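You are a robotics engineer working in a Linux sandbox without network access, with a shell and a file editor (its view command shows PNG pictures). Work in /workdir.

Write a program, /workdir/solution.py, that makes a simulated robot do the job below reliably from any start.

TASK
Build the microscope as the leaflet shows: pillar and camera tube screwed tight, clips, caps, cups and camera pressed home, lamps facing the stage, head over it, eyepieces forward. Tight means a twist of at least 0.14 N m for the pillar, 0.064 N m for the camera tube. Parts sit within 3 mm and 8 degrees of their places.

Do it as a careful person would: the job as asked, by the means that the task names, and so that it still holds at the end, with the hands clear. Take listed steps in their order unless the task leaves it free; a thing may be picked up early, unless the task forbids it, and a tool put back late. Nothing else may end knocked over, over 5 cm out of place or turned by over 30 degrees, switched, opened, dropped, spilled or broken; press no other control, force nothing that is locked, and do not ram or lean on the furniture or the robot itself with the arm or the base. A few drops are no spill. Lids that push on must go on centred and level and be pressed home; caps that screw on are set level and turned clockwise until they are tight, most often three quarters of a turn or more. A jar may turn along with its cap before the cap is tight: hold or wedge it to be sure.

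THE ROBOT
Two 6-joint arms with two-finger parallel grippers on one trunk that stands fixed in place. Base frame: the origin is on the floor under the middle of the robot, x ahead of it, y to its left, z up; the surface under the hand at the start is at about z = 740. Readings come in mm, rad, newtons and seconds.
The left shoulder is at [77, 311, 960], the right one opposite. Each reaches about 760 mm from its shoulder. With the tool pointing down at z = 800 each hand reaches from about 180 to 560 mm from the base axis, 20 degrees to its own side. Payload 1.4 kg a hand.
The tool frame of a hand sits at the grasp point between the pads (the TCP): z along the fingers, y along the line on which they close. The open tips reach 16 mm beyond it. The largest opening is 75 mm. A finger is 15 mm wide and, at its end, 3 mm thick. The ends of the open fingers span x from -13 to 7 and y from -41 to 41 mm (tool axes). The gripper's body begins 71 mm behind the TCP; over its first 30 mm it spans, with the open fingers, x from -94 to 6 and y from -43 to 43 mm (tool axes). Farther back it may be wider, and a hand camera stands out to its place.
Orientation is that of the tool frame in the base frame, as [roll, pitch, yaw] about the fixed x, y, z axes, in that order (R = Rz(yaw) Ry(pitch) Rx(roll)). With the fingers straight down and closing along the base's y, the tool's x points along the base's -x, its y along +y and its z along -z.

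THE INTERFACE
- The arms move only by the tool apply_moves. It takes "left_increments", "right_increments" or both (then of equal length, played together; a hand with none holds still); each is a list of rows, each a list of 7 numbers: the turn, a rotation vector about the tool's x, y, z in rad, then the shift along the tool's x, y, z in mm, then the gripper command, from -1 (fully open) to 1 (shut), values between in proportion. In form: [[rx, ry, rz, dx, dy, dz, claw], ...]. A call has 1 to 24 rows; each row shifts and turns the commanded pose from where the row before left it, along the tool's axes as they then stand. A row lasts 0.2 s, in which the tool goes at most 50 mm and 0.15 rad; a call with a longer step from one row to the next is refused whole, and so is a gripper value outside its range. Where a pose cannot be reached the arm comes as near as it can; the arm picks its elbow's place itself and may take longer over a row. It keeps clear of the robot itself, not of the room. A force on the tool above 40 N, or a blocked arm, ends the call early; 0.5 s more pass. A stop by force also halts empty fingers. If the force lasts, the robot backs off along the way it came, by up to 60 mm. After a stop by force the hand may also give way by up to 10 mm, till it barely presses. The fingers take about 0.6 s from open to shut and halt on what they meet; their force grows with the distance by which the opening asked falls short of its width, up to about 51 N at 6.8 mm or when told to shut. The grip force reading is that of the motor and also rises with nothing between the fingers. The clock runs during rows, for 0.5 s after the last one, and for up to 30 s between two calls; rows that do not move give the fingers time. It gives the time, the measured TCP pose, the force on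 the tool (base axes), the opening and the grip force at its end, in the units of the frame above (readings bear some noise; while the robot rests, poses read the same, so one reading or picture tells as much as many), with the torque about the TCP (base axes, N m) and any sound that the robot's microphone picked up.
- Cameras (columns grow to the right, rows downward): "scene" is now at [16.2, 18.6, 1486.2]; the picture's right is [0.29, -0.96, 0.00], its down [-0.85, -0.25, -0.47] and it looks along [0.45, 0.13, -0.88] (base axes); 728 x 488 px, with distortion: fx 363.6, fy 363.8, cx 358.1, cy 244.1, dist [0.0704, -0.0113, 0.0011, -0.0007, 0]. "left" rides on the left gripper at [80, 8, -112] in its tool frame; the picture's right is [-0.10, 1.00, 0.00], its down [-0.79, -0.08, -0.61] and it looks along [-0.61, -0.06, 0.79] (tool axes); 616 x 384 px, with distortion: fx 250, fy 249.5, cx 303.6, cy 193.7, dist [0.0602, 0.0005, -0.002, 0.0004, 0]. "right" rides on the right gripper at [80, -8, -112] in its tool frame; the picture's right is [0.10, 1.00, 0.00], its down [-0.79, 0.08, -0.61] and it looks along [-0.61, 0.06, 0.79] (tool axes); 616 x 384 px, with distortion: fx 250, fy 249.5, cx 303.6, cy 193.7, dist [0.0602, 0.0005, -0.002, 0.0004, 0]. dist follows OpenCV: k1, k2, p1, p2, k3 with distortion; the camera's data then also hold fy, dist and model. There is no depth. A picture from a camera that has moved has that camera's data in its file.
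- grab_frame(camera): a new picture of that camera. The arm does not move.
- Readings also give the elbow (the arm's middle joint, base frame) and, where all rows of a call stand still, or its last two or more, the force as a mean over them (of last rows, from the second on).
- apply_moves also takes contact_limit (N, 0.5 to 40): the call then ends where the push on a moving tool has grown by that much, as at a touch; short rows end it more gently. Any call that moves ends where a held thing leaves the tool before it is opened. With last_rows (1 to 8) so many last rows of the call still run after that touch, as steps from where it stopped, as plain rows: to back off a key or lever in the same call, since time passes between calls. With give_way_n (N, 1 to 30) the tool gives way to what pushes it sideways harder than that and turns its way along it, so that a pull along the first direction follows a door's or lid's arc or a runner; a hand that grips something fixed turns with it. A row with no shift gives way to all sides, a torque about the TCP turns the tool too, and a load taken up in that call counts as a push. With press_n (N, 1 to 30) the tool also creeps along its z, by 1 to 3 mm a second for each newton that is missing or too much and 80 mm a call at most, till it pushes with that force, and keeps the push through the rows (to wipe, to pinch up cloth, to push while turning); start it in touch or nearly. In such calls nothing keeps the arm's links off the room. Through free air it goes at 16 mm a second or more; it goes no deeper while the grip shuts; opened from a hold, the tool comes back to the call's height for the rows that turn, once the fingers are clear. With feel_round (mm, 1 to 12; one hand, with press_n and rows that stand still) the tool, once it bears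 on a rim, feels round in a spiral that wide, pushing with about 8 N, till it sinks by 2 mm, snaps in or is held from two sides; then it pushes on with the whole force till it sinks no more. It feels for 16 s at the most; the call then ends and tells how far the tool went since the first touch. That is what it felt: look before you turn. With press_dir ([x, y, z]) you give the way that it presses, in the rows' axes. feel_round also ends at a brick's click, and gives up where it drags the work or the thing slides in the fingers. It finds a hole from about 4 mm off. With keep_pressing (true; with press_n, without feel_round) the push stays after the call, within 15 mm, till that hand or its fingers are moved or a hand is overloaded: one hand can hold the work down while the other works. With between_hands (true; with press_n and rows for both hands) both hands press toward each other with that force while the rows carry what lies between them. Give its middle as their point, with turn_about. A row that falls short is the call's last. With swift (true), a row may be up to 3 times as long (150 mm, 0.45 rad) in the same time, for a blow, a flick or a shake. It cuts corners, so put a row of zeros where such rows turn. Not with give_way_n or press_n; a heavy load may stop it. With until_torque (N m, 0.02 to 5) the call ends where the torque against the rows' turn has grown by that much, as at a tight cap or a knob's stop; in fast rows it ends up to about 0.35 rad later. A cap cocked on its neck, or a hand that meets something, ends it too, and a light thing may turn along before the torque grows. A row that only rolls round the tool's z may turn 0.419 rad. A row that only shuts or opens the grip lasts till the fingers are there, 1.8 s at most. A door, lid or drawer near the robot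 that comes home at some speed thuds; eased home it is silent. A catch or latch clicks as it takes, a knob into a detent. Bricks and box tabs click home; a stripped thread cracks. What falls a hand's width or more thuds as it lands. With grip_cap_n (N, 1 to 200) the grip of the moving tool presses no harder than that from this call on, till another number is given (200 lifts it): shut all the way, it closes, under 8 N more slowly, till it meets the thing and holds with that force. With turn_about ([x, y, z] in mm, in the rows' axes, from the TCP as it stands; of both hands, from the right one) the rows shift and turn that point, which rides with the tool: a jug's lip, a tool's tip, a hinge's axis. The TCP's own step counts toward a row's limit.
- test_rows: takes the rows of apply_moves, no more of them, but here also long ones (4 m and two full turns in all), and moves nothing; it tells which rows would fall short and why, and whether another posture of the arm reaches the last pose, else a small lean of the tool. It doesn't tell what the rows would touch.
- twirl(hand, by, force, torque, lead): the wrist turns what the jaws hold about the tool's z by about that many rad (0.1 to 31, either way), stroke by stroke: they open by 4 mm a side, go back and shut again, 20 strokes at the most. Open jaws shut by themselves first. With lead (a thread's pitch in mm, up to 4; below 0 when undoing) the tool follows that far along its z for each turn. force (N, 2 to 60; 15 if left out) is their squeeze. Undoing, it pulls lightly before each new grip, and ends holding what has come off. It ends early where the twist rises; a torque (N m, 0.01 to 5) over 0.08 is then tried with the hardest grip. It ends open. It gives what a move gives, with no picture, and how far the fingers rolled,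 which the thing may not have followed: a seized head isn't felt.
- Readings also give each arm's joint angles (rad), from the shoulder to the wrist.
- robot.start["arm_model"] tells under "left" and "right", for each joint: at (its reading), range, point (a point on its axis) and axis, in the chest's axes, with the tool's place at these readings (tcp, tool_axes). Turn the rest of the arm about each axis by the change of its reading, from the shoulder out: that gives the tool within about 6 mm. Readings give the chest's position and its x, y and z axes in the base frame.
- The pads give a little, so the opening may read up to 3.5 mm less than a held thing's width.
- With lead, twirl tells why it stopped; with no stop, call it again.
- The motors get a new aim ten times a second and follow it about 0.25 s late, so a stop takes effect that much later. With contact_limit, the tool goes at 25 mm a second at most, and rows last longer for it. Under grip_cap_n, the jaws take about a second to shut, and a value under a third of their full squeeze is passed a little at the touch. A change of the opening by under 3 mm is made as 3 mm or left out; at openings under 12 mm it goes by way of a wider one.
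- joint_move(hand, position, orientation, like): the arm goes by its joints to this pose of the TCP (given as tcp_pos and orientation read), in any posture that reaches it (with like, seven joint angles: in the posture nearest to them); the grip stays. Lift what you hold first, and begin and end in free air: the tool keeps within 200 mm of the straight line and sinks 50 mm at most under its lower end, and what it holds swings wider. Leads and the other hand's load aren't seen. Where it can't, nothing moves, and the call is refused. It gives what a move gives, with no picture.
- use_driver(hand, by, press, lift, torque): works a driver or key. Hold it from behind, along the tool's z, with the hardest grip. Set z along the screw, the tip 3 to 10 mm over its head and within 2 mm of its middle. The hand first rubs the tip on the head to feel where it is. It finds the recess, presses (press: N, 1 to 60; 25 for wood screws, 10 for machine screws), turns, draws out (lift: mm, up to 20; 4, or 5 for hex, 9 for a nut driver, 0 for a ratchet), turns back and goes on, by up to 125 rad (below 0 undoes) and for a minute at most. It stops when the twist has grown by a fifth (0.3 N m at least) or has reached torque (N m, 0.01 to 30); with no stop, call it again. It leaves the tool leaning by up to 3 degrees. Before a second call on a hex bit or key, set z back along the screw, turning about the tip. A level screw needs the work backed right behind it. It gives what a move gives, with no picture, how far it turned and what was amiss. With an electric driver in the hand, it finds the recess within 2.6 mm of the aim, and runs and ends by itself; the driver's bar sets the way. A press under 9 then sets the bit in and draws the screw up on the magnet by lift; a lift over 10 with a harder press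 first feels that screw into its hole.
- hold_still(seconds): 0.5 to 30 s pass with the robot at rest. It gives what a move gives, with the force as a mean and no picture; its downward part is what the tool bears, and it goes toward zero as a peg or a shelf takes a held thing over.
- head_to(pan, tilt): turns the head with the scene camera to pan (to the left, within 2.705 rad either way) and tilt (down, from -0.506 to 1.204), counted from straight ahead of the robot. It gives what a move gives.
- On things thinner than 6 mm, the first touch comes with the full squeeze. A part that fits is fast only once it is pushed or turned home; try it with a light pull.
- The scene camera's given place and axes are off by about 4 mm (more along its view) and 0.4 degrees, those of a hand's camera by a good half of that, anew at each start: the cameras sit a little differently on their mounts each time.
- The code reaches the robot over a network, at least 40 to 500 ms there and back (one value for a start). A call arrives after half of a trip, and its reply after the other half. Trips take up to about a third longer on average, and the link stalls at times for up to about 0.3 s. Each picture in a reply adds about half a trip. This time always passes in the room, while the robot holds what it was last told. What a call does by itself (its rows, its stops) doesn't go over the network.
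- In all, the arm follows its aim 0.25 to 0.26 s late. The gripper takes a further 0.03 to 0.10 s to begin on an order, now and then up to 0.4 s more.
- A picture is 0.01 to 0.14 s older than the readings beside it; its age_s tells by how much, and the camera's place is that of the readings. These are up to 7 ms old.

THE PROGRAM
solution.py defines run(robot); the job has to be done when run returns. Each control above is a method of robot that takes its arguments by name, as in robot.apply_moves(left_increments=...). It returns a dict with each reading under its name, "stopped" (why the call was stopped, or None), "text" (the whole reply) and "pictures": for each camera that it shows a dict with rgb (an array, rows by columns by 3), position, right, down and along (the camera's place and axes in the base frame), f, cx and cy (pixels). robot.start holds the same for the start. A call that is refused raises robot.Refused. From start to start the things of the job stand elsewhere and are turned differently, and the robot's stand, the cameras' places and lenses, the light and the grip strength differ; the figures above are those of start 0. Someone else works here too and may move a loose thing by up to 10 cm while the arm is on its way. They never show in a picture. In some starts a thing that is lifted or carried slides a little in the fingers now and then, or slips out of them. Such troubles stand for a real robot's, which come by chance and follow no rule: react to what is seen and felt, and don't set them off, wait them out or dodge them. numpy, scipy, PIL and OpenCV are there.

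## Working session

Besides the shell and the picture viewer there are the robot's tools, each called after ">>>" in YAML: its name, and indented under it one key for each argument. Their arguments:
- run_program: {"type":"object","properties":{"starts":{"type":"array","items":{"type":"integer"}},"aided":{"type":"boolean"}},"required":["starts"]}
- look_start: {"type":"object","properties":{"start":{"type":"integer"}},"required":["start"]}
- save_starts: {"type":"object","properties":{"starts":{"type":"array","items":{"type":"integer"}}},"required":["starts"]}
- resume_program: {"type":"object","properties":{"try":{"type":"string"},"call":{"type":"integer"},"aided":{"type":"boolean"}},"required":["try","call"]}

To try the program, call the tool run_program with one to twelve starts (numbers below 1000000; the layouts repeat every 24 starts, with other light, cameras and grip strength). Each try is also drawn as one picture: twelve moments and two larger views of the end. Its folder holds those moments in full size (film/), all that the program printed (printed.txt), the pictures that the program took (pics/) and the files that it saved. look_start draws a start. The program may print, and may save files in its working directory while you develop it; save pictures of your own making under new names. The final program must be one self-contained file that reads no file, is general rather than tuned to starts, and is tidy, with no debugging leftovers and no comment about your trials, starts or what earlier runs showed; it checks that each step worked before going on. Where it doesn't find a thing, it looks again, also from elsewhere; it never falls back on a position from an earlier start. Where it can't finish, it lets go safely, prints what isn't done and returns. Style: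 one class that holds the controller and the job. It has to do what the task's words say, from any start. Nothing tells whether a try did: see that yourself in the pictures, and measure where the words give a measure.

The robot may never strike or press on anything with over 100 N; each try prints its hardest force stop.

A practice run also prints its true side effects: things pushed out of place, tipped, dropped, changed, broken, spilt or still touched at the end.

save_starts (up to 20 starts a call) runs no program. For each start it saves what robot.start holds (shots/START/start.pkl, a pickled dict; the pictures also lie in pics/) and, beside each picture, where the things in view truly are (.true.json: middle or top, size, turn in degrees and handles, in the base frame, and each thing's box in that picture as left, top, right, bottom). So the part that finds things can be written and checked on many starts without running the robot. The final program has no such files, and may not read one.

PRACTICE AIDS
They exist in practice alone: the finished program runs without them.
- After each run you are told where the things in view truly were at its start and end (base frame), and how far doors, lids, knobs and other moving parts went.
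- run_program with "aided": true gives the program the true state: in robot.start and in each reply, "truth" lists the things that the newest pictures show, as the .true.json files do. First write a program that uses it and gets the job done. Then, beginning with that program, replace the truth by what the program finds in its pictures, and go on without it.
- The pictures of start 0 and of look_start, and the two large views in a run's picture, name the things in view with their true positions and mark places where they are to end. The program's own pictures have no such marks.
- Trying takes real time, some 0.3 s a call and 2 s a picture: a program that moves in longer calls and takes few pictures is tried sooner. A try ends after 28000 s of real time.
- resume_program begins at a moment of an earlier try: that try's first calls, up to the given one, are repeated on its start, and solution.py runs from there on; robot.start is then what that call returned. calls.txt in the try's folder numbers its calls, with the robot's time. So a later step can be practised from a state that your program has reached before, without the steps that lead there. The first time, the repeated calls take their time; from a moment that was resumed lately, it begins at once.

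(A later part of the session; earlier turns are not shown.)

```bash
cd /workdir; cat src/m_job.py
```

```text
    # ------------------------------------------------------------ taking and leaving parts

    def grasp(self, part, leg, squeeze=None):
        """Takes a part with a leg's grip, after a close look at it and at what lies round it."""
        belief, hand, width = self.belief, leg.hand, min(leg.width + leg.spare, 75)
        self.park(OTHER[hand])
        self.narrow(hand, width)
        self.tried = belief.pose(part) @ leg.take
        self.go(hand, belief.pose(part) @ leg.take @ frame(-35 * Z))
        self.open(hand, width)
        self.review(hand, part)
        for back in (29, 22, 14, 6, 0):
            tool, space = belief.pose(part) @ leg.take, Space(belief, hand)
            tight = back and min(space.clearance(space.postures(tool @ frame(min(8 - back, -4) * Z)), width)) < 5.5
            if back == 14 and not tight:
                self.slide(hand, tool @ frame(-back * Z))
            elif tight or back < 14:
                tolerance = 1.5 if tight else 2.5 if back else 1.0 if part.shape.radius < 32 or part.kind in ("plate", "lamp") else 2.0
                miss = self.settle(hand, tool @ frame(-back * Z), None, tool[:3, 2] if back > 6 else None, tolerance)
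                if np.linalg.norm(miss[:3]) > 5 + 0.5 * back:
                    raise Trouble(f"something is in the way at the {part.kind}")
            if back == 14:
                self.review(hand, part, wide=False)
        corners = apply(belief.pose(hand), CORNERS)
        if part.kind == "clip" and apply(tool, CORNERS)[:, 2].min() < TABLE + 2:
            self.dip(hand, corners[corners[:, 2].argmin()], Z, max(corners[:, 2].min() - TABLE + 0.5, 0.1))
        width = self.shut(hand, squeeze or SQUEEZE.get(part.kind, 50))
        self.note("grasp", part.kind, miss, width, leg.width)
        if not -4.5 - 10 * (part.kind == "cup") < width - leg.width < 3:
            self.let_go(hand, leg.width + leg.spare - width)
            if part.seat is None:
                self.lose(part)
            raise Trouble(f"the {part.kind} is not in the grip")

    def hold(self, part, leg):
        """From now on a part rides with the hand whose fingers have shut on it and lined it up."""
        belief, hand = self.belief, leg.hand
        belief.hand_over(part, hand)
        part.pose = turned(part.pose, swing(part.pose[:3, :3] @ leg.grip[:3, 1], Y), apply(part.pose, leg.point))
        part.pose = shifted(part.pose, -apply(part.pose, leg.point)[1] * Y)
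        part.pinched, self.gripped = leg.point, belief.width[hand]
        belief.loosen(part, belief.in_grip(part, (0.6, 20, 0.6), (20, 2, 20)))
        slopes = both(belief.pose(hand)).T @ belief.between(part, hand, apply(belief.pose(part), leg.point))
        belief.constrain(slopes[[1, 3, 5]], np.zeros(3), np.array([0.3, 0.012, 0.012]))
        belief.loosen(part, belief.in_grip(part, 0, 0, 5))

    def pick_up(self, part, leg):
        self.grasp(part, leg)
        self.hold(part, leg)
        self.slide(leg.hand, shifted(self.belief.pose(leg.hand), leg.start.out))
        self.check_hold(part)

    def check_hold(self, part, *others, wide=False):
        """Sees that a part is still in the hand and how it sits there, and that these other things have not moved."""
        hand = part.holder
        share = self.review(hand, part, *others, wide=wide)
        self.note("held", share, self.belief.width[hand])
        if self.belief.width[hand] < 0.5 * self.gripped:
            raise Trouble(f"the {part.kind} has slipped out")

    def let_go(self, hand, spare):
        """Opens the fingers and draws them back."""
        self.open(hand, self.belief.width[hand] + spare + 1)
        self.back_off(hand, 35)

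    def set_down(self, part, goal):
        belief, hand = self.belief, part.holder
        self.go(hand, shifted(goal, (22 + 12 * self.heavy(hand)) * Z) @ inverse(part.pose))
        self.check_hold(part, wide=True)
        self.slide(hand, shifted(goal, 5 * Z) @ inverse(part.pose))
        self.settle(hand, shifted(goal, 3 * Z) @ inverse(part.pose), tolerance=2)
        low = apply(belief.pose(part), part.shape.cloud)
        low = low[low[:, 2].argmin()]
        self.dip(hand, low, Z, low[2] - apply(goal, part.shape.cloud)[:, 2].min() + 0.5)
        pose = belief.pose(part)
        self.note("down", difference(pose, goal))
        belief.hand_over(part, None)
        belief.pin(part, frame([*pose[:2, 3], goal[2, 3]], goal[:3, :3]), np.zeros((6, 6)))
        belief.loosen(part, doubt((2.5, 2.5, 0.4), (1.5, 1.5, 5)))
        self.let_go(hand, 8 + 11 * (part.kind == "cup"))
        self.review(hand, part, wide=False)

    def put_aside(self, part, *clear):
        """Lays a held part on a free place of the mat, well away from the points to keep clear."""
        belief = self.belief
        goal = best_goal(belief, part, table_stops(belief, part, clear))[2]
        if goal is not None:
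            return self.set_down(part, goal)
        goal = best_goal(belief, part, last_resorts(belief, part))[2]
        if goal is None:
            raise Trouble(f"there is no place to lay the {part.kind} down")
        self.set_down(part, goal)
        self.lose(part)
        raise Trouble(f"the {part.kind} could not be laid down flat")

    def make_room(self, part, things):
        """Moves the first of these things that a hand can take away from a part. Tells whether there was one."""
        spot = apply(self.belief.pose(part), part.shape.middle)
        for thing in things:
            _, legs = plan(self.belief, thing, table_stops(self.belief, thing, [spot]))
            self.note("room", thing.kind, len(legs))
            if legs:
                self.pick_up(thing, legs[0])
                self.put_aside(thing, spot)
                return True
        return False

    # ------------------------------------------------------------ putting parts in

    def home(self, seat):
        return self.belief.pose(seat.parent) @ seat.pose

    def tip(self, part):
        return apply(self.belief.pose(part), part.shape.low[2] * Z)

    def offset(self, part, seat):
        """Where a part's lower end is against where it is when home, in the seat's axes."""
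        return apply(inverse(self.home(seat)), self.tip(part)) - part.shape.low[2] * Z

    def yaw(self, part, seat, folds=None):
        """By how much a part is turned from the way it has to face in its seat."""
        axes, folds = (inverse(self.home(seat)) @ self.belief.pose(part))[:3, :3], folds or (4 if part.kind == "camera" else 1)
        return wrap(folds * math.atan2(axes[1, 0] - axes[0, 1], axes[0, 0] + axes[1, 1])) / folds

    def tool_for(self, part, seat, offset, yaw=None):
        """The tool's pose that puts a held part square to its seat, by this offset in the seat's axes from home."""
        yaw = self.yaw(part, seat, 1) if yaw is None else yaw
        return self.home(seat) @ frame(offset, spin(2, yaw)) @ inverse(part.pose)

    def watch(self, part, seat, eyes, slides=True):
        """Sees with these cameras how a held part stands to its seat."""
        views, seen = [], []
        for eye in eyes:
            seen.append(self.look(eye, seat.parent, but=part)[seat.parent])
            views.append(self.view)
        if slides and views:
            self.check_grip(part, views)
        shares = [self.fit(part, None, view) for view in views]
        views and self.note("watch", shares, seen, self.offset(part, seat), self.spy_on(part))
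        if max((share for share in seen if share is not None), default=1) < 0.3:
            raise Trouble(f"the {seat.parent.kind} is not seen where it was")

    def witness(self, hand, seat):
        """Brings the other hand's camera to see a seat's mouth from the side. Gives the cameras that see it."""
        home = self.home(seat)
        mouth, axis = apply(home, (SHAPES[seat.kind].low[2] + seat.entry) * Z), home[:3, 2]
        sight = unit(mouth - apply(self.belief.pose(hand), [80, 0, -112]))
        avoid = [sight, axis] + [unit(sight - sight @ axis * axis)] * (seat.kind in ("clip", "lamp"))
        targets = [mouth + up * axis + 6 * side for up in (1, 8, 16) for side in (X, Y, -X, -Y)]
        return [hand] if self.vantage(OTHER[hand], targets, 160, (15, 50), avoid) is None else [hand, OTHER[hand]]

    def poise(self, part, seat, spot, yaw):
        """Holds a part where a dip of the shoulder takes it to this spot at its seat's mouth."""
        hand, home = part.holder, self.home(seat)
        fall = self.fall(hand, self.tip(part))
        offset = np.append(spot, seat.entry) + 3.2 * (fall @ home[:3, :3]) / (fall @ home[:3, 2])
        miss = self.settle(hand, self.tool_for(part, seat, offset, yaw), apply(home, offset + part.shape.low[2] * Z),
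                           unit(fall), 0.55 * seat.catch)
        self.note("poised", spot, miss)
        if np.linalg.norm(miss[:3]) > 5 + seat.catch:
            raise Trouble(f"something is in the way of the {part.kind}")

    def push(self, part, seat, forces):
        """Pushes a held part toward its seat with one force after another. Gives how far it still is from home."""
        tool = self.tool_for(part, seat, self.offset(part, seat) * Z)
        self.bear(part.holder, [tool] * len(forces), self.tip(part), -np.outer(forces, self.home(seat)[:3, 2]))
        self.note("push", max(forces), self.offset(part, seat), np.array(self.reply[part.holder + "_wrist_force"]))
        return self.offset(part, seat)[2]

    def enter(self, part, seat, yaw):
        """Brings a held part into the mouth of its seat, trying spot after spot round where it is seen. Gives its yaw."""
        hand, axis, misses = part.holder, self.home(seat)[:3, 2], np.zeros((0, 2))
        self.tried, swings = self.tool_for(part, seat, 0 * Z, yaw), seat.on not in ("base", "pillar")
        self.go(hand, self.tool_for(part, seat, (seat.entry + 14 + 14 * self.heavy(hand)) * Z, yaw))
        self.check_hold(part, seat.parent)
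        eyes = self.witness(hand, seat)
        if self.heavy(hand):
            self.watch(part, seat, eyes)
            self.settle(hand, self.tool_for(part, seat, (seat.entry + 17) * Z, yaw), tolerance=3)
        self.slide(hand, self.tool_for(part, seat, (seat.entry + 7) * Z, yaw), 4)
        self.snapped = False
        for count in range(9):
            before = self.offset(part, seat)
            self.watch(part, seat, eyes if count % 2 == 0 or part.kind == "clip" else eyes[:swings])
            if part.kind in SWIVELS and abs(wrap(self.yaw(part, seat) - yaw)) > 12 * DEG:
                yaw = self.yaw(part, seat)
            misses += (self.offset(part, seat) - before)[:2] * (not swings)
            self.poise(part, seat, likeliest(misses, seat.catch), yaw)
            self.dip(hand, self.tip(part), axis, self.offset(part, seat)[2] - seat.entry + min(seat.free, 2.8))
            landed = self.offset(part, seat)[:2]
            self.note("dipped", seat.entry, self.offset(part, seat))
            if seat.drop:
                self.watch(part, seat, eyes, slides=False)
                if count > 1 or np.linalg.norm(self.offset(part, seat)[:2]) < 0.8:
                    return yaw
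            else:
                misses = np.vstack([misses, landed])
                if self.push(part, seat, [1, 2, 3, 3]) < seat.entry - 0.55 * seat.free and self.is_in(part, seat, eyes):
                    return yaw
                self.push(part, seat, [1, 0])
            self.dip(hand, self.tip(part), axis, self.offset(part, seat)[2] - seat.entry - 3)
            self.unsettle(seat.parent, 1.0)
        raise Trouble(f"the {part.kind} does not go in")

    def is_in(self, part, seat, eyes):
        """Sees whether a held part that has sunk has gone into its seat rather than beside it."""
        self.unsettle(seat.parent, 1.0)
        self.watch(part, seat, eyes, slides=False)
        *aside, height = self.offset(part, seat)
        return self.snapped or (-3 < height < seat.entry - 0.4 * seat.free and math.hypot(*aside) < 1.2 + (seat.free + seat.catch) / 2)

    def lower(self, part, seat, yaw):
        """Slides a held part down to its seat, pushing harder while it sticks. Gives how far it still is from home."""
        height, force = self.offset(part, seat)[2], 2.0
        while height > (1.2 if force < 6 else 2.5) and force < 15:
            heights = np.linspace(height, max(height - 30, -0.5), 3 + int(min(height, 30) / 5))
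            path = [self.tool_for(part, seat, h * Z, yaw) for h in heights]
            self.bear(part.holder, path, self.tip(part), -force * self.home(seat)[:3, 2])
            height, before = self.offset(part, seat)[2], height
            force += 3 if height > (before + heights[-1]) / 2 else 0
            self.note("lowered", force, self.offset(part, seat), np.array(self.reply[part.holder + "_wrist_force"]))
        self.push(part, seat, [force, force + 1, force + 1])
        return self.push(part, seat, [force / 2, 0])

    def press(self, seat, push):
        """Has a hand push harder and harder till a part is heard to snap into its seat, in short spells so that the soft
        arm does not count as blocked. Push takes a list of forces, and gives how far from home the part then seems to be."""
        for force in (6, 9, 12, 15, 18, 21, 24):
            pulse = np.minimum(force, [8, 4 + force / 2, force, force, force, 4 + force / 2, 8])
            try:
                if self.snapped or push(pulse) < -4:
                    break
            except Trouble:
                if "blocked" not in str(self.reply["stopped"]):
                    break
        with contextlib.suppress(Trouble):
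            push([4, 2, 0])
        seat.fast = self.snapped

    def touch(self, part, seat):
        """Brings a hand's fingertips to just over a seated part's top. Gives the hand, its pose on the top, and that point."""
        belief, found = self.belief, best_stamp(self.belief, part)
        if found is None:
            raise Trouble(f"no hand can press the {part.kind} home")
        (hand, touch), (height, width), axis = found, TOPS[part.kind], self.home(seat)[:3, 2]
        self.note("stamp", hand, angle(touch[:3, 2], -Z) / DEG)
        self.park(OTHER[hand])
        self.narrow(hand, width)
        self.tried = belief.pose(part) @ touch
        self.go(hand, belief.pose(part) @ frame(12 * Z) @ touch)
        self.open(hand, width)
        self.review(hand, part, wide=False)
        top, tool = apply(belief.pose(part), height * Z), belief.pose(part) @ touch
        self.settle(hand, shifted(tool, 2.5 * axis), top + 2.5 * axis, axis, 0.9 + bool(seat.drop))
        return hand, tool, top

    def nudge(self, part, seat):
        """Strokes a disc toward its recess from four sides: the plate by its edge, the sunken filter by its face."""
        belief, (hand, tool, top), home = self.belief, self.touch(part, seat), self.home(seat)
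        inside, (x, y, _) = apply(inverse(tool), top), self.offset(part, seat)
        tips = apply(tool, np.vstack([CORNERS + 3 * Y, CORNERS - 3 * Y])) - top
< truncated lines 262-355 >
...ing(self, part, seat):
        """Takes a loose part to its seat, by way of the table where the grip has to change, and puts it in."""
        belief = self.belief
        for _ in range(7):
            cost, legs = plan(belief, part, seat_stops(belief, part, seat))
            self.note("plan", part.kind, cost, [(leg.hand, np.degrees(angle((leg.goal @ leg.grip)[:3, 2], -Z))) for leg in legs])
            near, close, upon = neighbours(belief, part)
            hemmed = near if not legs else close if len(belief.failed) > 1 or not np.allclose(legs[0].take, legs[0].grip) else []
            if self.make_room(part, upon) or self.present(part, seat, min(cost - 3, 12)) or self.make_room(part, hemmed):
                continue
            if not legs:
                raise Trouble(f"no hand reaches the {part.kind} and its seat")
            leg = legs[0]
            self.pick_up(part, leg)
            _, stop, goal = best_goal(belief, part, seat_stops(belief, part, seat) if leg.end.seated else [leg.end])
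            if stop is None:
                belief.failed.append(leg.goal @ leg.grip)
                self.put_aside(part)
            elif stop.seated:
                break
            else:
                self.set_down(part, goal)
        else:
            raise Trouble(f"the {part.kind} cannot be taken the right way")
        self.finish(part, seat, self.enter(part, seat, rotvec(inverse(self.home(seat)) @ goal)[2]))

    def finish(self, part, seat, yaw):
        """Takes a held part that has entered its seat as far in as it goes, and leaves it there."""
        hand, height = part.holder, 1.5 * (seat.fit == "press")
        with contextlib.suppress(Trouble):
            self.park(OTHER[hand])
            if seat.fit == "press":
                self.press(seat, lambda forces: self.push(part, seat, forces))
            elif seat.fit == "screw":
                height = SCREWS[part.kind].turns * SCREWS[part.kind].lead
                self.push(part, seat, [4, 4, 2, 0])
            elif not seat.drop:
                height = self.lower(part, seat, yaw)
        self.seat_down(part, seat, 0 if seat.fast or (seat.fit is None and height < 2.5) else height)
        self.let_go(hand, 7)
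        seat.fast = seat.fit == "press" and self.snapped
        self.confirm(part, seat, hand)

    # ------------------------------------------------------------ turning parts in their seats

    def take_to_turn(self, part, turns, squeeze=None):
        """Grips a seated part for turning it and its bearer by these angles. Gives the leg and the share of them that it can do."""
        found = best_stroke(self.belief, part, np.array(turns))
        if found is None:
            raise Trouble(f"no hand can turn the {part.kind}")
        leg, share = found
        self.note("stroke", part.kind, leg.hand, np.degrees(turns), share, angle((self.belief.pose(part) @ leg.take)[:3, 2], -Z) / DEG, leg.point)
        self.grasp(part, leg, squeeze)
        return found

    @staticmethod
    def arc(tool, pivot, yaw):
        shares = np.linspace(0, 1, math.ceil(abs(yaw) / 0.125) + 2)
        return [turned(tool, share * yaw * pivot[:3, 2], pivot[:3, 3]) for share in shares]

    def dragged(self, hand, bearer, stroke):
        """Sees by how much a part that swivels has turned along with a stroke."""
        pose = bearer.pose
        self.unsettle(bearer, 3)
        self.shoot(hand)
        self.retrace(bearer, np.linspace(0, stroke, int(abs(stroke) / (9 * DEG)) + 2)[1:])
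        self.look(hand, bearer)
        self.note("dragged", rotvec(inverse(pose) @ bearer.pose)[2] / DEG)
        return abs(rotvec(inverse(pose) @ bearer.pose)[2])

    def screw(self, part, seat):
        """Turns a part clockwise, stroke by stroke, till the pads slip on it or its bearer turns along with it,
        at a twist well above the one asked for."""
        belief, thread, firm = self.belief, SCREWS[part.kind], 0
        leg, share = self.take_to_turn(part, (-200 * DEG, 0), thread.squeeze)
        hand, start, pivot = leg.hand, belief.pose(part) @ leg.take, belief.pose(part) @ frame(leg.point[2] * Z)
        centre = pivot[:3, 3]
        while True:
            stroke = -min(share * 200 * DEG, max((thread.turns - 0.1 - part.turns) * 2 * math.pi, thread.last))
            arc, twists = self.arc(belief.pose(hand), pivot, stroke), []
            for half in (arc[:len(arc) // 2], arc[len(arc) // 2:]):
                self.bear(hand, [belief.pose(hand), *half, half[-1], half[-1]], pivot[:3, 3], -thread.press * pivot[:3, 2])
                twists.append(-self.twist(hand, pivot))
            self.bear(hand, [belief.pose(hand)] * 2, pivot[:3, 3], np.zeros(3))
            self.open(hand, leg.width + max(leg.spare, 10))
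            part.turns -= stroke / (2 * math.pi)
            part.pose = seat.pose @ frame(max(thread.turns - part.turns, 0) * thread.lead * Z)
            dragged = self.dragged(hand, seat.parent, stroke) if seat.parent.kind in SWIVELS else 0
            firm = firm + 1 if np.mean(twists) > thread.twist else 0
            self.note("twist", twists, part.turns, self.spy(hand))
            seat.fast = (dragged > 15 * DEG or firm >= thread.strokes) and part.turns > 0.7 * thread.turns
            if seat.fast or dragged > 15 * DEG or part.turns > thread.turns + 2.5:
                break
            pivot = belief.pose(part) @ frame(leg.point[2] * Z)
            tool = shifted(start, pivot[:3, 3] - centre)
            self.follow(hand, [self.reading(hand, pose) for pose in self.arc(tool, pivot, stroke)[::3][::-1]], 45)
            self.settle(hand, tool, tolerance=2)
            self.shut(hand, thread.squeeze)
        self.seat_down(part, seat, 0 if seat.fast else 2)
        self.let_go(hand, 0)
        self.confirm(part, seat, hand)
        if not seat.fast:
            raise Trouble(f"the {part.kind} does not get tight")

    def askew(self, part, goal=0.0):
        """By how much a seated part has to turn to get the goal's yaw, and the arm under a head to stand over the stage."""
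        bearer = part.seat.parent
        return np.array([wrap(goal - self.yaw(part, part.seat)), -self.yaw(bearer, bearer.seat) if part.kind == "head" else 0])

    def square(self, part, goal, leeway):
        """Whether a seated part has the goal's yaw, within so many times what is allowed."""
        return (np.abs(self.askew(part, goal)) < leeway * np.array([ASKEW[part.kind], ASKEW["arm"]]) + 0.15 * abs(goal)).all()

    def swivel(self, part, goal=0.0):
        """Turns a seated part till it has the goal's yaw. The head takes the arm that bears it along to its place."""
        seat, allowed = part.seat, np.array([ASKEW[part.kind], ASKEW["arm"]])
        for count in range(8):
            if self.square(part, goal, max(1, 0.75 + 0.2 * count)):
                return
            turns = self.askew(part, goal)
            leg, share = self.take_to_turn(part, turns)
            hand, self.snapped = leg.hand, True
            self.steer(part, hand, self.askew(part, goal) if share == 1 else share * turns, 0.4 * allowed)
            self.let_go(hand, leg.spare)
            seat.fast = seat.fast and self.snapped
            self.confirm(part, seat, hand)
            if seat.fit == "press" and not seat.fast:
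                self.stamp(part, seat)
        raise Trouble(f"the {part.kind} does not face the right way")

    def steer(self, part, hand, turns, allowed):
        """Turns a seated part that a hand grips, and its bearer, by these angles."""
        belief, tool, axis = self.belief, self.belief.pose(hand), self.belief.pose(part)[:3, 2]
        origin, pivot = belief.pose(part)[:3, 3], belief.pose(part.holder)[:3, 3]
        inside, done, aim = apply(inverse(tool), origin), np.zeros(2), np.zeros(2)
        for _ in range(4):
            aim += turns - done
            shares = np.linspace(0, 1, math.ceil(np.abs((aim - done) * [1, 3]).max() / 0.125) + 2)
            path = [swung(belief, part, done + share * (aim - done)) @ tool for share in (*shares, 1)]
            self.bear(hand, path, apply(belief.pose(hand), inside), -(3 if part.seat.fit else 0.5) * axis)
            radii = [(point - pivot) * [1, 1, 0] for point in (origin, apply(belief.pose(hand), inside))]
            done[1] = swing(*radii)[2] if turns[1] else 0
            done[0] = rotvec(belief.pose(hand) @ inverse(tool)) @ axis - done[1]
            self.note("swivel", np.degrees(turns), np.degrees(done), self.twist(hand, belief.pose(part)))
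            if (np.abs(turns - done) < allowed).all():
                break
        self.bear(hand, [belief.pose(hand)] * 2, origin, np.zeros(3))
        self.unsettle(part, 2 + abs(done[0]) / DEG / 15, done[0])
        self.unsettle(part.holder, 1, done[1])

    def present(self, part, seat, most):
        """Turns the head for the time being, if that brings the cost of filling a seat on it under the most allowed."""
        belief, head = self.belief, self.belief.of("head")[0]
        pose = head.pose
        for yaw in np.array([30, -30, 60, -60]) * DEG if most > 4 and seat.on in ("head", "tube", "eyepiece") else ():
            head.pose = about_z(head.seat.pose, yaw)
            cost = plan(belief, part, seat_stops(belief, part, seat))[0]
            head.pose = pose
            if cost < most:
                self.swivel(head, yaw)
                return True
        return False

    # ------------------------------------------------------------ the job

    def recover(self):
        """Frees both hands after a step that has not worked."""
        belief = self.belief
        for hand in sorted(SIDE, key=lambda hand: belief.held(hand) is not None):
            part = belief.held(hand)
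            if part and belief.width[hand] < 0.5 * self.gripped:
                self.lose(part)
            elif part:
                self.withdraw(hand, 25 * Z, 45 * Z)
                self.find_all()
                self.put_aside(part)
            if self.room(hand) < 10:
                self.let_go(hand, 8 * (self.claw[hand] == 1))
            self.park(hand)

    def clear(self):
        """Keeps at freeing the hands when something comes in between."""
        for _ in range(4):
            try:
                return self.recover()
            except self.setbacks as setback:
                self.note("TROUBLE in recovery", setback)

    def find_all(self):
        """Looks for lost things that have not been searched for since they went missing."""
        for everywhere in (False, True, True):
            if any(thing.lost and thing not in self.missing and (everywhere or thing.clues) for thing in self.belief.things):
                self.search(everywhere)
        self.missing = [thing for thing in self.belief.things if thing.lost]

    def fill(self, seat):
        """Gets one seat's part in, fast and facing the right way."""
        belief = self.belief
        self.find_all()
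        if seat.part is None:
            if seat.parent.lost or all(part.lost or part.seat for part in belief.of(seat.kind)):
                self.search(True)
            parts = [part for part in belief.of(seat.kind) if not part.lost and part.seat is None]
            if seat.parent.lost or not parts:
                raise Trouble(f"the {seat.on if parts else seat.kind} is not found")
            self.bring(min(parts, key=lambda part: len(parts) > 1 and plan(belief, part, seat_stops(belief, part, seat))[0]), seat)
        if seat.fit is None and not seat.drop and self.offset(seat.part, seat)[2] > 2.5:
            self.hold(seat.part, self.take_to_turn(seat.part, (STEP, 0))[0])
            self.finish(seat.part, seat, None)
            raise Trouble(f"the {seat.kind} sticks on its way in")
        if seat.drop and not seat.fast:
            self.bed(seat.part, seat)
        if seat.fit == "press" and not seat.fast:
            self.stamp(seat.part, seat)
        if seat.fit == "screw" and not seat.fast:
            self.screw(seat.part, seat)
        if seat.kind in SWIVELS:
            self.swivel(seat.part)

    def achieve(self, seat):
        """Tries to fill a seat, each time in another way. Gives what stood against it last, or None."""
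        self.belief.failed.clear()
        for _ in range(8):
            self.tried = seat.flaw = None
            try:
                return self.fill(seat)
            except self.setbacks as setback:
                self.note("TROUBLE", setback)
                seat.flaw = str(setback)
                self.belief.failed.append(NOWHERE if self.tried is None else self.tried)
            self.clear()
        return seat.flaw

    def inspect(self):
        """Sees from above and from both sides how the parts that swivel have come to stand."""
        belief = self.belief
        for hand in SIDE:
            self.park(OTHER[hand])
            for kind in ("head", "lamp"):
                part = max(belief.of(kind), key=lambda part: SIDE[hand] * belief.pose(part)[1, 3])
                self.unsettle(part, 2)
                if self.vantage(hand, apply(belief.pose(part), part.shape.middle), 200, (40, 80)) is not None:
                    self.look(hand)
                    for thing in belief.of("lamp", "clip") if kind == "lamp" else ():
                        self.bearing(thing)
        self.note("inspected", [(part.kind, self.yaw(part, part.seat) / DEG) for part in belief.of(*SWIVELS)])

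    def square_up(self):
        """Turns back what the later steps have turned."""
        for _ in range(2):
            with contextlib.suppress(*self.setbacks):
                self.inspect()
            seats = [part.seat for kind, leeway in (("clip", 1.7), ("lamp", 1.25), ("head", 1.1)) for part in self.belief.of(kind)
                     if part.seat and not self.square(part, 0, leeway)]
            if not [self.achieve(seat) for seat in seats].count(None):
                return

    def build(self):
        """Does the leaflet's steps in their order."""
        self.survey()
        for step in self.steps:
            for i, seat in enumerate(step):
                bearers = [thing for thing in self.belief.of(seat.on) if thing.seat or seat.on == "base"]
                seat.parent = bearers[i % len(bearers)]
                self.achieve(seat)
                if seat.part is None:
                    return
            if step[0].kind == "tube":
                self.achieve(seat.parent.seat)
        self.square_up()

    def work(self):
        """Builds the microscope, clears the hands and tells what is not done."""
        with contextlib.suppress(*self.setbacks):
            self.build()
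        self.clear()
        undone = [seat for step in self.steps for seat in step if seat.flaw]
        for seat in undone:
            print(f"Not done: the {seat.kind} on the {seat.on}: {seat.flaw}.")
        if not undone:
            print("The microscope is built.")

    def note(self, *words):
        pass


def run(robot):
    Builder(robot).work()
```

```bash
cd /workdir; cat dev/story.py; ls runs/036_start0 | head -40; wc runs/036_start0/log.txt
```

```text
"story.py RUN : per start, the steps with their calls and troubles"
import sys,glob,re
for run in sorted(glob.glob('/workdir/runs/%s_start*'%sys.argv[1]),key=lambda r:int(r.split('start')[-1])):
    if len(sys.argv)>2 and run.split('start')[-1] not in sys.argv[2:]: continue
    out=[]; last=0; tr=[]
    for l in open(run+'/log.txt'):
        w=l.split()
        if 'TROUBLE' in l:
            t=re.sub(r'~.*','',l.split('TROUBLE',1)[1]).strip().replace('the ','').replace('in recovery','R:').replace('; commanded pose is now measured one','')[:70]
            if tr and tr[-1][1]==t: tr[-1][2]+=1
            else: tr.append([w[0],t,1])
        elif 'SOUND' in l and ('thud' in l or 'crack' in l or 'pop' in l): tr.append([w[1],l.split('heard:')[1].split()[0].upper(),1])
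        elif w[1:2]==['SEARCHED'] and '()' not in l: tr.append([w[0],l.split('SEARCHED')[1].split('MB')[0].strip(),1])
        elif w[1:3] in(['==','DONE'],['==','FAILED']):
            n=int(w[0]); out.append('%s%s:%d'%('FAILED ' if w[2]=='FAILED' else '',w[3][:4],n-last)+(' {'+'; '.join('%s %s%s'%(a,b,' x%d'%c if c>1 else '') for a,b,c in tr)+'}' if tr else '')); last=n; tr=[]
    print(run.split('/')[-1],' '.join(out),tr or '')
__pycache__
calls.txt
film
film.png
joints.txt
log.txt
pics
printed.txt
prog.py
seen
solution.py
state_1053.pkl
state_1093.pkl
state_1141.pkl
state_1216.pkl
state_131.pkl
state_1356.pkl
state_1439.pkl
state_1606.pkl
state_1630.pkl
state_1684.pkl
state_1725.pkl
state_1766.pkl
state_1812.pkl
state_1859.pkl
state_1907.pkl
state_192.pkl
state_1927.pkl
state_1955.pkl
state_327.pkl
state_482.pkl
state_667.pkl
state_69.pkl
state_781.pkl
state_840.pkl
state_917.pkl
truth.pkl
  844  7745 42235 runs/036_start0/log.txt
```

```bash
cd /workdir; sed -n 258,360p src/m_job.py
```

```text
        """Strokes a disc toward its recess from four sides: the plate by its edge, the sunken filter by its face."""
        belief, (hand, tool, top), home = self.belief, self.touch(part, seat), self.home(seat)
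        inside, (x, y, _) = apply(inverse(tool), top), self.offset(part, seat)
        tips = apply(tool, np.vstack([CORNERS + 3 * Y, CORNERS - 3 * Y])) - top
        tool = shifted(tool, apply(home, min(TOPS[part.kind][0], seat.entry) * Z) - top)
        self.slide(hand, shifted(belief.pose(hand), 7 * Z))
        for way in spin(2, (round(2 * math.atan2(y, x) / math.pi) + np.arange(4)) * math.pi / 2) @ X @ home[:3, :3].T:
            edge = part.shape.high[0] - (tips[tips[:, 2] < 4] @ way).min()
            start, end = (edge + 11, edge - 1.5) if part.kind == "plate" else (3, -3)
            self.slide(hand, shifted(tool, start * way + 10 * Z), 15)
            path = [shifted(tool, far * way) for far in (start, start, start, *np.linspace(start, end, 5), end, end)]
            path = [shifted(path[0], 7 * Z), shifted(path[0], 3 * Z), *path]
            forces = -np.outer([0, 0, 0, 0, 0, 1, 2, 2, 2, 2, 2, 2], way) - np.outer([0, 0, 1, 2, 2, 2, 2, 2, 2, 2, 2, 2], Z)
            self.bear(hand, path, apply(belief.pose(hand), inside), forces)
            self.note("nudged", (difference(belief.pose(hand), path[-1])[:3] @ way, difference(belief.pose(hand), path[-1])[2]))
            self.slide(hand, shifted(path[-1], 3 * way + 10 * Z), 15)
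        self.withdraw(hand, 25 * Z, 25 * unit(Z - belief.pose(hand)[:3, 2]))
        return hand

    def bed(self, part, seat):
        """Gets a disc to lie flat, since it may have come to lie on the rim of its recess."""
        for leeway in (1, 1.3, 1.6):
            hand = self.nudge(part, seat)
            self.seat_down(part, seat, 0)
            self.confirm(part, seat, hand)
            if part.kind == "plate" and self.vantage(hand, self.belief.pose(part)[:3, 3], 140, (18, 32)) is not None:
                self.look(hand, part)
            self.note("bedded", self.offset(part, seat), angle(part.pose[:3, 2], Z) / DEG, self.spy_on(part))
            seat.fast = np.linalg.norm(self.offset(part, seat)) < 1.2 * leeway and angle(part.pose[:3, 2], Z) < 1.7 * DEG * leeway
            if seat.fast:
                return self.seat_down(part, seat, 0)
        raise Trouble(f"the {part.kind} does not lie flat in its recess")

    def stamp(self, part, seat):
        """Presses a part that sits loosely on its seat home with the fingertips."""
        belief, axis, (hand, tool, top) = self.belief, self.home(seat)[:3, 2], self.touch(part, seat)

        def push(forces):
            self.bear(hand, [tool] * len(forces), top, -np.outer(forces, axis))
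            self.note("stamped", max(forces), difference(belief.pose(hand), tool), np.array(self.reply[hand + "_wrist_force"]))
            return difference(belief.pose(hand), tool)[:3] @ axis + 3

        self.snapped = False
        push([1, 2, 3])
        self.press(seat, push)
        self.withdraw(hand, 30 * axis, 30 * unit(axis - belief.pose(hand)[:3, 2]))
        self.seat_down(part, seat, 0 if seat.fast else self.offset(part, seat)[2])
        self.confirm(part, seat, hand)
        if not seat.fast:
            raise Trouble(f"the {part.kind} has not snapped in")

    def seat_down(self, part, seat, height):
        """From now on a part rides with its seat's bearer, this far from home; all that bears it may have swivelled."""
        pose = seat.pose @ frame(height * Z, spin(2, self.yaw(part, seat, 1) * (part.kind not in ROUND)))
        part.holder, part.seat, seat.part = seat.parent, seat, part
        rise = 0.4 if seat.fast else 0.7 if height == 0 else 1.5
        aside, lean = (1.2, 2) if seat.drop and not seat.fast else (0.4, seat.lean)
        self.belief.pin(part, pose, doubt((aside, aside, rise), (lean, lean, 3 * (part.kind not in ROUND))))
        self.unsettle(seat.parent, 1.5)

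    def unsettle(self, part, degrees, yaw=0.0):
        """Allows that a seated part has turned about its axis by about this angle, and those that bear it a little."""
        if part.kind in SWIVELS:
            part.pose, span = about_z(part.pose, yaw), self.belief.span(part)
            self.belief.covariance[span, span] += doubt(0.15, (0.3 * part.seat.lean, 0.3 * part.seat.lean, degrees))
        if part.seat:
            self.unsettle(part.seat.parent, min(degrees, 2))

    def confirm(self, part, seat, hand):
        """Sees how a part sits in its seat. If it has slid off or fallen, it counts as loose again."""
        belief, sights, axes = self.belief, [], both(self.home(seat))
        perched, swivels, slender = seat.entry < 12 and not seat.fast, part.kind in SWIVELS, part.kind in ("clip", "lamp")
        guesses = [(axes @ doubt((1, 1, 4), (3, 3, 10 * swivels)) @ axes.T, 0.12)] + [(doubt((5, 5, 8), 15), 0.2)] * perched
        while True:
            self.look(hand, seat.parent, but=part)
            plain = not slender or self.bearing(part)
            share = self.fit(part)
            if share is not None and share < 0.55:
                turned_off = swivels and not slender and self.retrace(part, np.arange(-8, 9) * 9 * DEG)
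                if turned_off or (not seat.fast and self.refit(part, guesses, 0.55)):
                    share = self.fit(part)
            *aside, height = self.offset(part, seat)
            tilt = angle(part.pose[:3, 2], seat.pose[:3, 2])
            self.note("confirm", part.kind, share, self.offset(part, seat), "tilt", tilt / DEG, "yaw", self.yaw(part, seat) / DEG)
            gone = (share or 0) < 0.4 and perched and lacks(belief, hand, self.view.picture, part)
            if gone or (perched and (math.hypot(*aside) > 3.5 or tilt > 10 * DEG)):
                belief.hand_over(part, None)
                seat.part, part.seat, part.turns = None, None, 0.0
                if gone:
                    self.lose(part)
                raise Trouble(f"the {part.kind} does not sit in its place")
            if ((share or 0) > 0.4 and plain) or len(sights) == 2:
                return
            sights.append(self.vantage(hand, apply(belief.pose(part), part.shape.middle), 160, (25 + 15 * slender, 70), sights))
            if sights[-1] is None:
                return

    def bring(self, part, seat):
        """Takes a loose part to its seat, by way of the table where the grip has to change, and puts it in."""
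        belief = self.belief
        for _ in range(7):
            cost, legs = plan(belief, part, seat_stops(belief, part, seat))
            self.note("plan", part.kind, cost, [(leg.hand, np.degrees(angle((leg.goal @ leg.grip)[:3, 2], -Z))) for leg in legs])
```

```bash
cd /workdir; python dev/story.py 036
```

```text
036_start0 filt:131 plat:61 clip:135 clip:454 {386 left arm stopped: stopped in row 3 (left hand): held thing left tool; 448 clip is not in grip; 629 something is in way of clip; 646 R: clip could not be laid down flat; 731 left arm stopped: stopped in row 14 (left hand): held thing left tool; 749 POP; 772 POP} lamp:59 lamp:77 pill:136 slee:40 arm:48 cap:215 {1196 cap does not sit in its place} head:83 tube:167 head:24 came:54 eyep:41 eyep:41 cup:46 cup:47 FAILED clip:48 {1896 POP; 1905 no hand can turn clip x8} lamp:20 lamp:28 
036_start1 filt:148 plat:111 clip:183 {366 POP; 407 POP; 433 POP} clip:133 {549 POP; 570 POP} lamp:68 lamp:49 pill:171 slee:37 arm:40 cap:81 head:46 tube:138 head:23 came:63 eyep:47 eyep:39 cup:46 cup:42 FAILED clip:58 {1509 POP; 1521 no hand can turn clip x8} lamp:16 lamp:20 head:61 FAILED clip:14 {1632 no hand can turn clip x8} 
036_start2 filt:139 plat:110 clip:274 {329 POP; 351 POP; 479 clip does not face right way; 499 POP; 519 POP} clip:180 {630 POP; 660 POP; 698 POP} lamp:73 lamp:111 pill:133 slee:40 arm:78 {1071 left arm stopped: stopped in row 8 (left hand): held thing left tool; 1085 left arm stopped: stopped in row 24 (left hand): force on tool passed } cap:57 head:46 tube:123 head:23 came:46 eyep:46 eyep:51 cup:38 cup:40 lamp:31 head:21 
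036_start3 filt:162 plat:105 {167 plate has been moved} clip:75 clip:330 {372 THUD; 372 right arm stopped: stopped in row 24 (right hand): held thing left too; 603 POP; 623 POP; 662 POP} lamp:65 lamp:96 pill:149 slee:36 arm:84 cap:43 head:47 tube:133 head:24 came:113 {1395 something is in way of camera} eyep:42 eyep:205 {1655 eyepiece does not go in} cup:39 cup:42 FAILED clip:16 {1804 no hand can turn clip x8} lamp:16 head:96 {1849 something is in way at head; 1857 left arm cannot reach; 1884 something is in way at head} FAILED clip:16 {1932 no hand can turn clip x8} FAILED clip:0 {1934 no hand can turn clip x8} 
036_start6 filt:222 {85 (clip LOST)} plat:80 clip:70 clip:175 lamp:77 lamp:98 pill:177 {728 pillar has been moved} slee:39 arm:51 FAILED cap:147 {1095 THUD; 1095 left arm stopped: out of reach; 1114 cap does not sit in its place; 1136 no hand reaches cap and its seat x6} head:179 {1150 head is not in grip; 1180 right arm stopped: stopped in row 12 (right hand): arm was blocked} tube:140 head:64 came:49 eyep:45 eyep:40 cup:41 cup:46 lamp:33 lamp:21 head:142 head:121 {2035 something is in way at head} 
036_start7 filt:193 plat:65 clip:463 {285 left arm cannot reach; 298 R: clip could not be laid down flat; 414 POP; 505 POP; 527 POP; 563 clip has not snapped in x4} clip:101 lamp:67 lamp:83 {948 something is in way at lamp} pill:162 slee:40 arm:113 cap:42 head:102 tube:159 head:21 came:42 eyep:45 eyep:74 cup:41 cup:45 FAILED clip:16 {1872 no hand can turn clip x8} lamp:20 lamp:19 head:22 FAILED clip:14 {1947 no hand can turn clip x8} 
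036_start8 filt:228 {108 eyepiece has been moved; 135 left arm stopped: stopped in row 22 (left hand): held thing left tool} plat:74 clip:150 {400 left arm stopped: stopped in row 20 (left hand): held thing left tool} clip:566 {641 clip does not go in; 732 POP; 775 POP; 818 POP; 840 POP; 855 POP; 900 clip does not face right way; 917 POP} lamp:60 lamp:112 pill:181 slee:43 arm:87 cap:81 {1525 cap has been moved} head:234 {1594 right arm stopped: stopped in row 9 (right hand): held thing left tool; 1620 right arm stopped: stopped in row 12 (right hand): arm was blocked; 1621 R: right arm stopped: stopped in row 9 (right hand): arm was blocked x4; 1627 THUD; 1632 something is in way at head; 1668 head is not in grip} tube:138 head:64 came:47 eyep:44 eyep:42 cup:42 cup:63 FAILED clip:15 {2269 no hand can turn clip x8} FAILED clip:0 {2271 no hand can turn clip x8} 
036_start12 filt:144 plat:91 clip:256 {301 POP; 324 POP; 436 clip does not face right way; 451 POP} clip:350 {526 right arm stopped: out of reach; 611 something is in way at clip; 616 left arm stopped: out of reach; 621 right arm stopped: out of reach; 799 POP; 837 POP} lamp:82 lamp:122 pill:145 slee:40 arm:66 cap:51 head:46 tube:131 head:19 came:54 eyep:42 eyep:75 {1662 head is not seen where it was} cup:44 cup:56 lamp:36 lamp:19 head:17 
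036_start13 filt:187 plat:94 FAILED clip:423 {415 POP; 433 POP; 451 POP; 472 POP; 512 POP; 543 POP; 563 clip has not snapped in x8} clip:158 {833 POP; 852 POP} lamp:234 {1023 lamp does not go in} lamp:71 pill:141 slee:102 {1321 left arm stopped: stopped in row 6 (left hand): held thing left tool} arm:60 cap:46 head:81 tube:181 head:19 came:73 eyep:37 eyep:35 cup:59 cup:45 FAILED clip:16 {2060 no hand can press clip home x8} FAILED lamp:0 {2062 no hand can turn lamp x8} head:31 FAILED clip:15 {2106 no hand can press clip home x8} FAILED clip:0 {2108 no hand can turn clip x8} head:16 
036_start16 filt:165 plat:81 clip:82 {320 POP} FAILED clip:63 {347 something is in way at clip; 371 clip is not in grip; 391 (clip[-79.  21.  -0.]); 391 no hand reaches clip and its seat x6} lamp:87 lamp:147 {575 left arm stopped: out of reach} pill:231 {837 pillar does not get tight} slee:41 arm:59 cap:77 head:226 {1052 right arm stopped: stopped in row 12 (right hand): arm was blocked; 1067 R: head has been moved; 1085 tube has been moved; 1112 something is in way at eyepiece} tube:171 head:51 came:44 eyep:42 eyep:47 cup:43 cup:39 
036_start17 filt:133 {80 (cup[-45. 283.   0.])} plat:63 clip:151 {232 clip could not be laid down flat} FAILED clip:156 {403 clip is not in grip; 430 clip has been moved; 474 left arm stopped: out of reach; 482 clip has been moved; 503 no hand reaches clip and its seat x4} lamp:66 lamp:102 pill:157 {718 right arm stopped: out of reach} slee:39 arm:70 cap:70 head:64 tube:155 head:38 came:46 eyep:35 eyep:39 cup:44 cup:44 
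036_start18 filt:246 {100 (lamp LOST); 165 filter is not in grip} plat:56 clip:95 {387 POP} clip:194 {557 POP; 571 POP; 587 POP} lamp:53 lamp:115 pill:149 slee:38 arm:78 cap:81 head:105 tube:155 head:19 came:54 eyep:42 eyep:39 [['1653', 'cup does not go in', 1], ['1741', 'eyepiece is not seen where it was', 1]]
```

```bash
cd /workdir; cat dev/harness.py
```

```text
import sys,os,glob,json,pickle,time,importlib.util,traceback
os.environ['OMP_NUM_THREADS']=os.environ['OPENBLAS_NUM_THREADS']='1'
import numpy as np, cv2
cv2.setNumThreads(1)
def load():
    src=''.join(open(f).read() for f in sorted(glob.glob('/workdir/src/[a-z]_*.py')))
    open('prog.py','w').write(src); spec=importlib.util.spec_from_file_location('prog',os.path.abspath('prog.py')); m=importlib.util.module_from_spec(spec); sys.modules['prog']=m; spec.loader.exec_module(m); return m
sys.path.insert(0,'/workdir/dev'); P=load(); np.set_printoptions(precision=1,suppress=True,linewidth=220)
class Tap:
    def __init__(s,robot): s.r=robot; s.n=0; s.start=robot.start; s.Refused=robot.Refused; s.sounds=[]; s.truth=None
    def __getattr__(s,k):
        f=getattr(s.r,k)
        def g(**kw):
            s.n+=1; r=f(**kw)
            for l in r['text'].split('\n'):
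                if any(w in l.lower() for w in('sound','click','thud','crack','hear')): s.sounds.append(l); LOG.write('   SOUND %d %s %s\n'%(s.n,l,r.get('heard')))
            if r.get('truth'): s.truth=r['truth']
            if 'reach' in r['text']: LOG.write('   REACH %d %s\n'%(s.n,[l for l in r['text'].split('\n') if 'reach' in l]))
            if r.get('stopped'): LOG.write('   STOP %d %s\n'%(s.n,r['stopped']))
            return r
        return g
LOG=open('log.txt','w',buffering=1); JL=open('joints.txt','w',buffering=1); os.makedirs('seen',exist_ok=True)
def fmt(w):
    if isinstance(w,np.ndarray) and w.shape==(6,): return '[%.1f %.1f %.1f|%.1f %.1f %.1f]'%(*w[:3],*np.degrees(w[3:]))
    if isinstance(w,(float,np.floating)): return '%.2f'%w
    if isinstance(w,(list,tuple)): return '('+' '.join(map(fmt,w))+')'
    return str(w)
SH={id(v):k for k,v in P.SHAPES.items()}
def dump(obj,f):
    p=pickle.Pickler(open(f,'wb')); p.persistent_id=lambda o:SH.get(id(o)) if isinstance(o,P.Shape) else None; p.dump(obj)
def undump(f):
    u=pickle.Unpickler(open(f,'rb')); u.persistent_load=lambda k:P.SHAPES[k]; return u.load()
class Dev(P.Builder):
    def note(s,*w): LOG.write('%d '%s.robot.n+' '.join(map(fmt,w))+s.err+'\n'); s.err=''
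    err=''
    def spy(s,hand):
        if not AIDED: return ''
        if not s.robot.truth: s.robot.grab_frame(camera=hand)
        return [(x['name'][-6:],x['centre'][2],x['yaw']) for x in s.things() if x['name'] in('pillar','camera tube','microscope head','focus arm') and x['centre'][2]>840]
    def spy_on(s,part):
        if s.robot.truth: s.against(part)
        return ''
    def things(s): T=s.robot.truth or []; return T['things'] if isinstance(T,dict) else T
    def look(s,name,*a,**k):
        s.robot.truth=None; n=s.robot.n+1
        try: return super().look(name,*a,**k)
        finally:
            p=s.view.picture
            if a and s.robot.truth: s.against(a[-1] if a[-1].holder is not None or a[0].holder is None else a[0])
            dump((s.view.name,p.rgb,p.lens,p.distortion,p.read,s.belief),'seen/%d.pkl'%n)
            if AIDED: TRUTH[n]=s.things()
    def miss(s,t,T):
        B=s.belief; m=P.apply(B.pose(t),t.shape.middle); c=[x for x in T if NAMES.get(x['name'])==t.kind]
        if not c: return None
        x=min(c,key=lambda x:np.linalg.norm(m-x['centre'])); return m-x['centre'],x
    def against(s,t):
        B=s.belief; T=s.things(); e,b=s.miss(t,T),s.miss(t.seat.parent if t.seat else B.things[1],T)
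        if e: s.err=' ~%s t%.0f/%s y%s z%s'%((e[0]-(b[0] if b else 0)).round(1),P.angle(B.pose(t)[:3,2],P.Z)/P.DEG,e[1]['tilt'],e[1]['yaw'],e[1]['centre'][2])
    def search(s,everywhere):
        s.note('SEARCH',everywhere,[t.kind for t in s.belief.things if t.lost]); n=s.robot.n; lost=[t for t in s.belief.things if t.lost]; super().search(everywhere); P.TRACE.clear()
        T=[x for k,v in TRUTH.items() if k>n for x in v]; b=s.miss(s.belief.things[1],T); out=[]
        for t in lost:
            e=None if t.lost else s.miss(t,T)
            if t.lost or (e and np.linalg.norm(e[0]-(b[0] if b else 0))>7): out.append(t.kind+(' LOST' if t.lost else str(e[0].round())))
        import resource; s.note('SEARCHED',out,'MB',resource.getrusage(0).ru_maxrss//1024); s.save('search')
    def play(s,hand,aims,**k):
        try: super().play(hand,aims,**k)
        finally:
            r=s.belief.read[hand]; JL.write('%d %s lag %s fr %s tcp %s w %.1f f %s\n'%(s.robot.n,hand[0],((P.backward(hand,s.aim[hand])-r-s.lead(hand,r))*1e3).round(),(s.friction(hand,r)*1e3).round(),s.belief.pose(hand)[:3,3],s.belief.width[hand],np.array(s.reply[hand+'_wrist_force'])))
        if time.time()>T0+s.limit*60 or os.path.getsize('/workdir/tmp/crashes')>=s.crashes: raise SystemExit
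    limit=999; crashes=7
    def save(s,tag):
        dump((s.robot.n,{k:v for k,v in s.__dict__.items() if k not in('robot','view','reply','setbacks')}),'state_%d.pkl'%s.robot.n); pickle.dump(TRUTH,open('truth.pkl','wb'))
        s.note('== SAVED',tag,'clock %.0f cpu %.0f real %.0f'%(s.reply['clock'],time.process_time(),time.time()-T0))
    def restore(s,f):
        s.robot.n,d=undump(f); s.__dict__.update(d); s.drift={h:20 for h in P.SIDE}; s.take(s.robot.start)
    def achieve(s,seat):
        if seat.kind in s.skip and seat.part is None: return None
        n=s.robot.n
        try: why=super().achieve(seat)
        except Exception:
            LOG.write('CRASH '+traceback.format_exc()); why='crash'; open('/workdir/tmp/crashes','a').write('x')
            seat.flaw='crash'
            try: s.recover()
            except Exception: LOG.write('CRASH '+traceback.format_exc())
        if s.robot.n>n or why: s.note('== FAILED' if why else '== DONE',seat.kind,why or ''); s.save(seat.kind)
        return why
    def build(s):
        s.survey()
        for step in s.steps:
            for i,seat in enumerate(step):
                bearers=[t for t in s.belief.of(seat.on) if t.seat or seat.on=='base']
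                if not bearers: continue
                seat.parent=bearers[i%len(bearers)]; s.achieve(seat)
                if seat.part is None and seat.kind in('pillar','sleeve','arm','head'): return
            if step[0].kind=='tube': s.achieve(seat.parent.seat)
        s.square_up()
    skip=()
TRUTH={}; T0=time.time(); AIDED=False
NAMES={'microscope base':'base','blue filter':'filter','stage plate':'plate','spot lamp':'lamp','spacer sleeve':'sleeve','focus arm':'arm','microscope head':'head','eyepiece':'eyepiece','stage clip':'clip','pillar':'pillar','pillar cap':'cap','camera tube':'tube','microscope camera':'camera','eye cup':'cup'}
```

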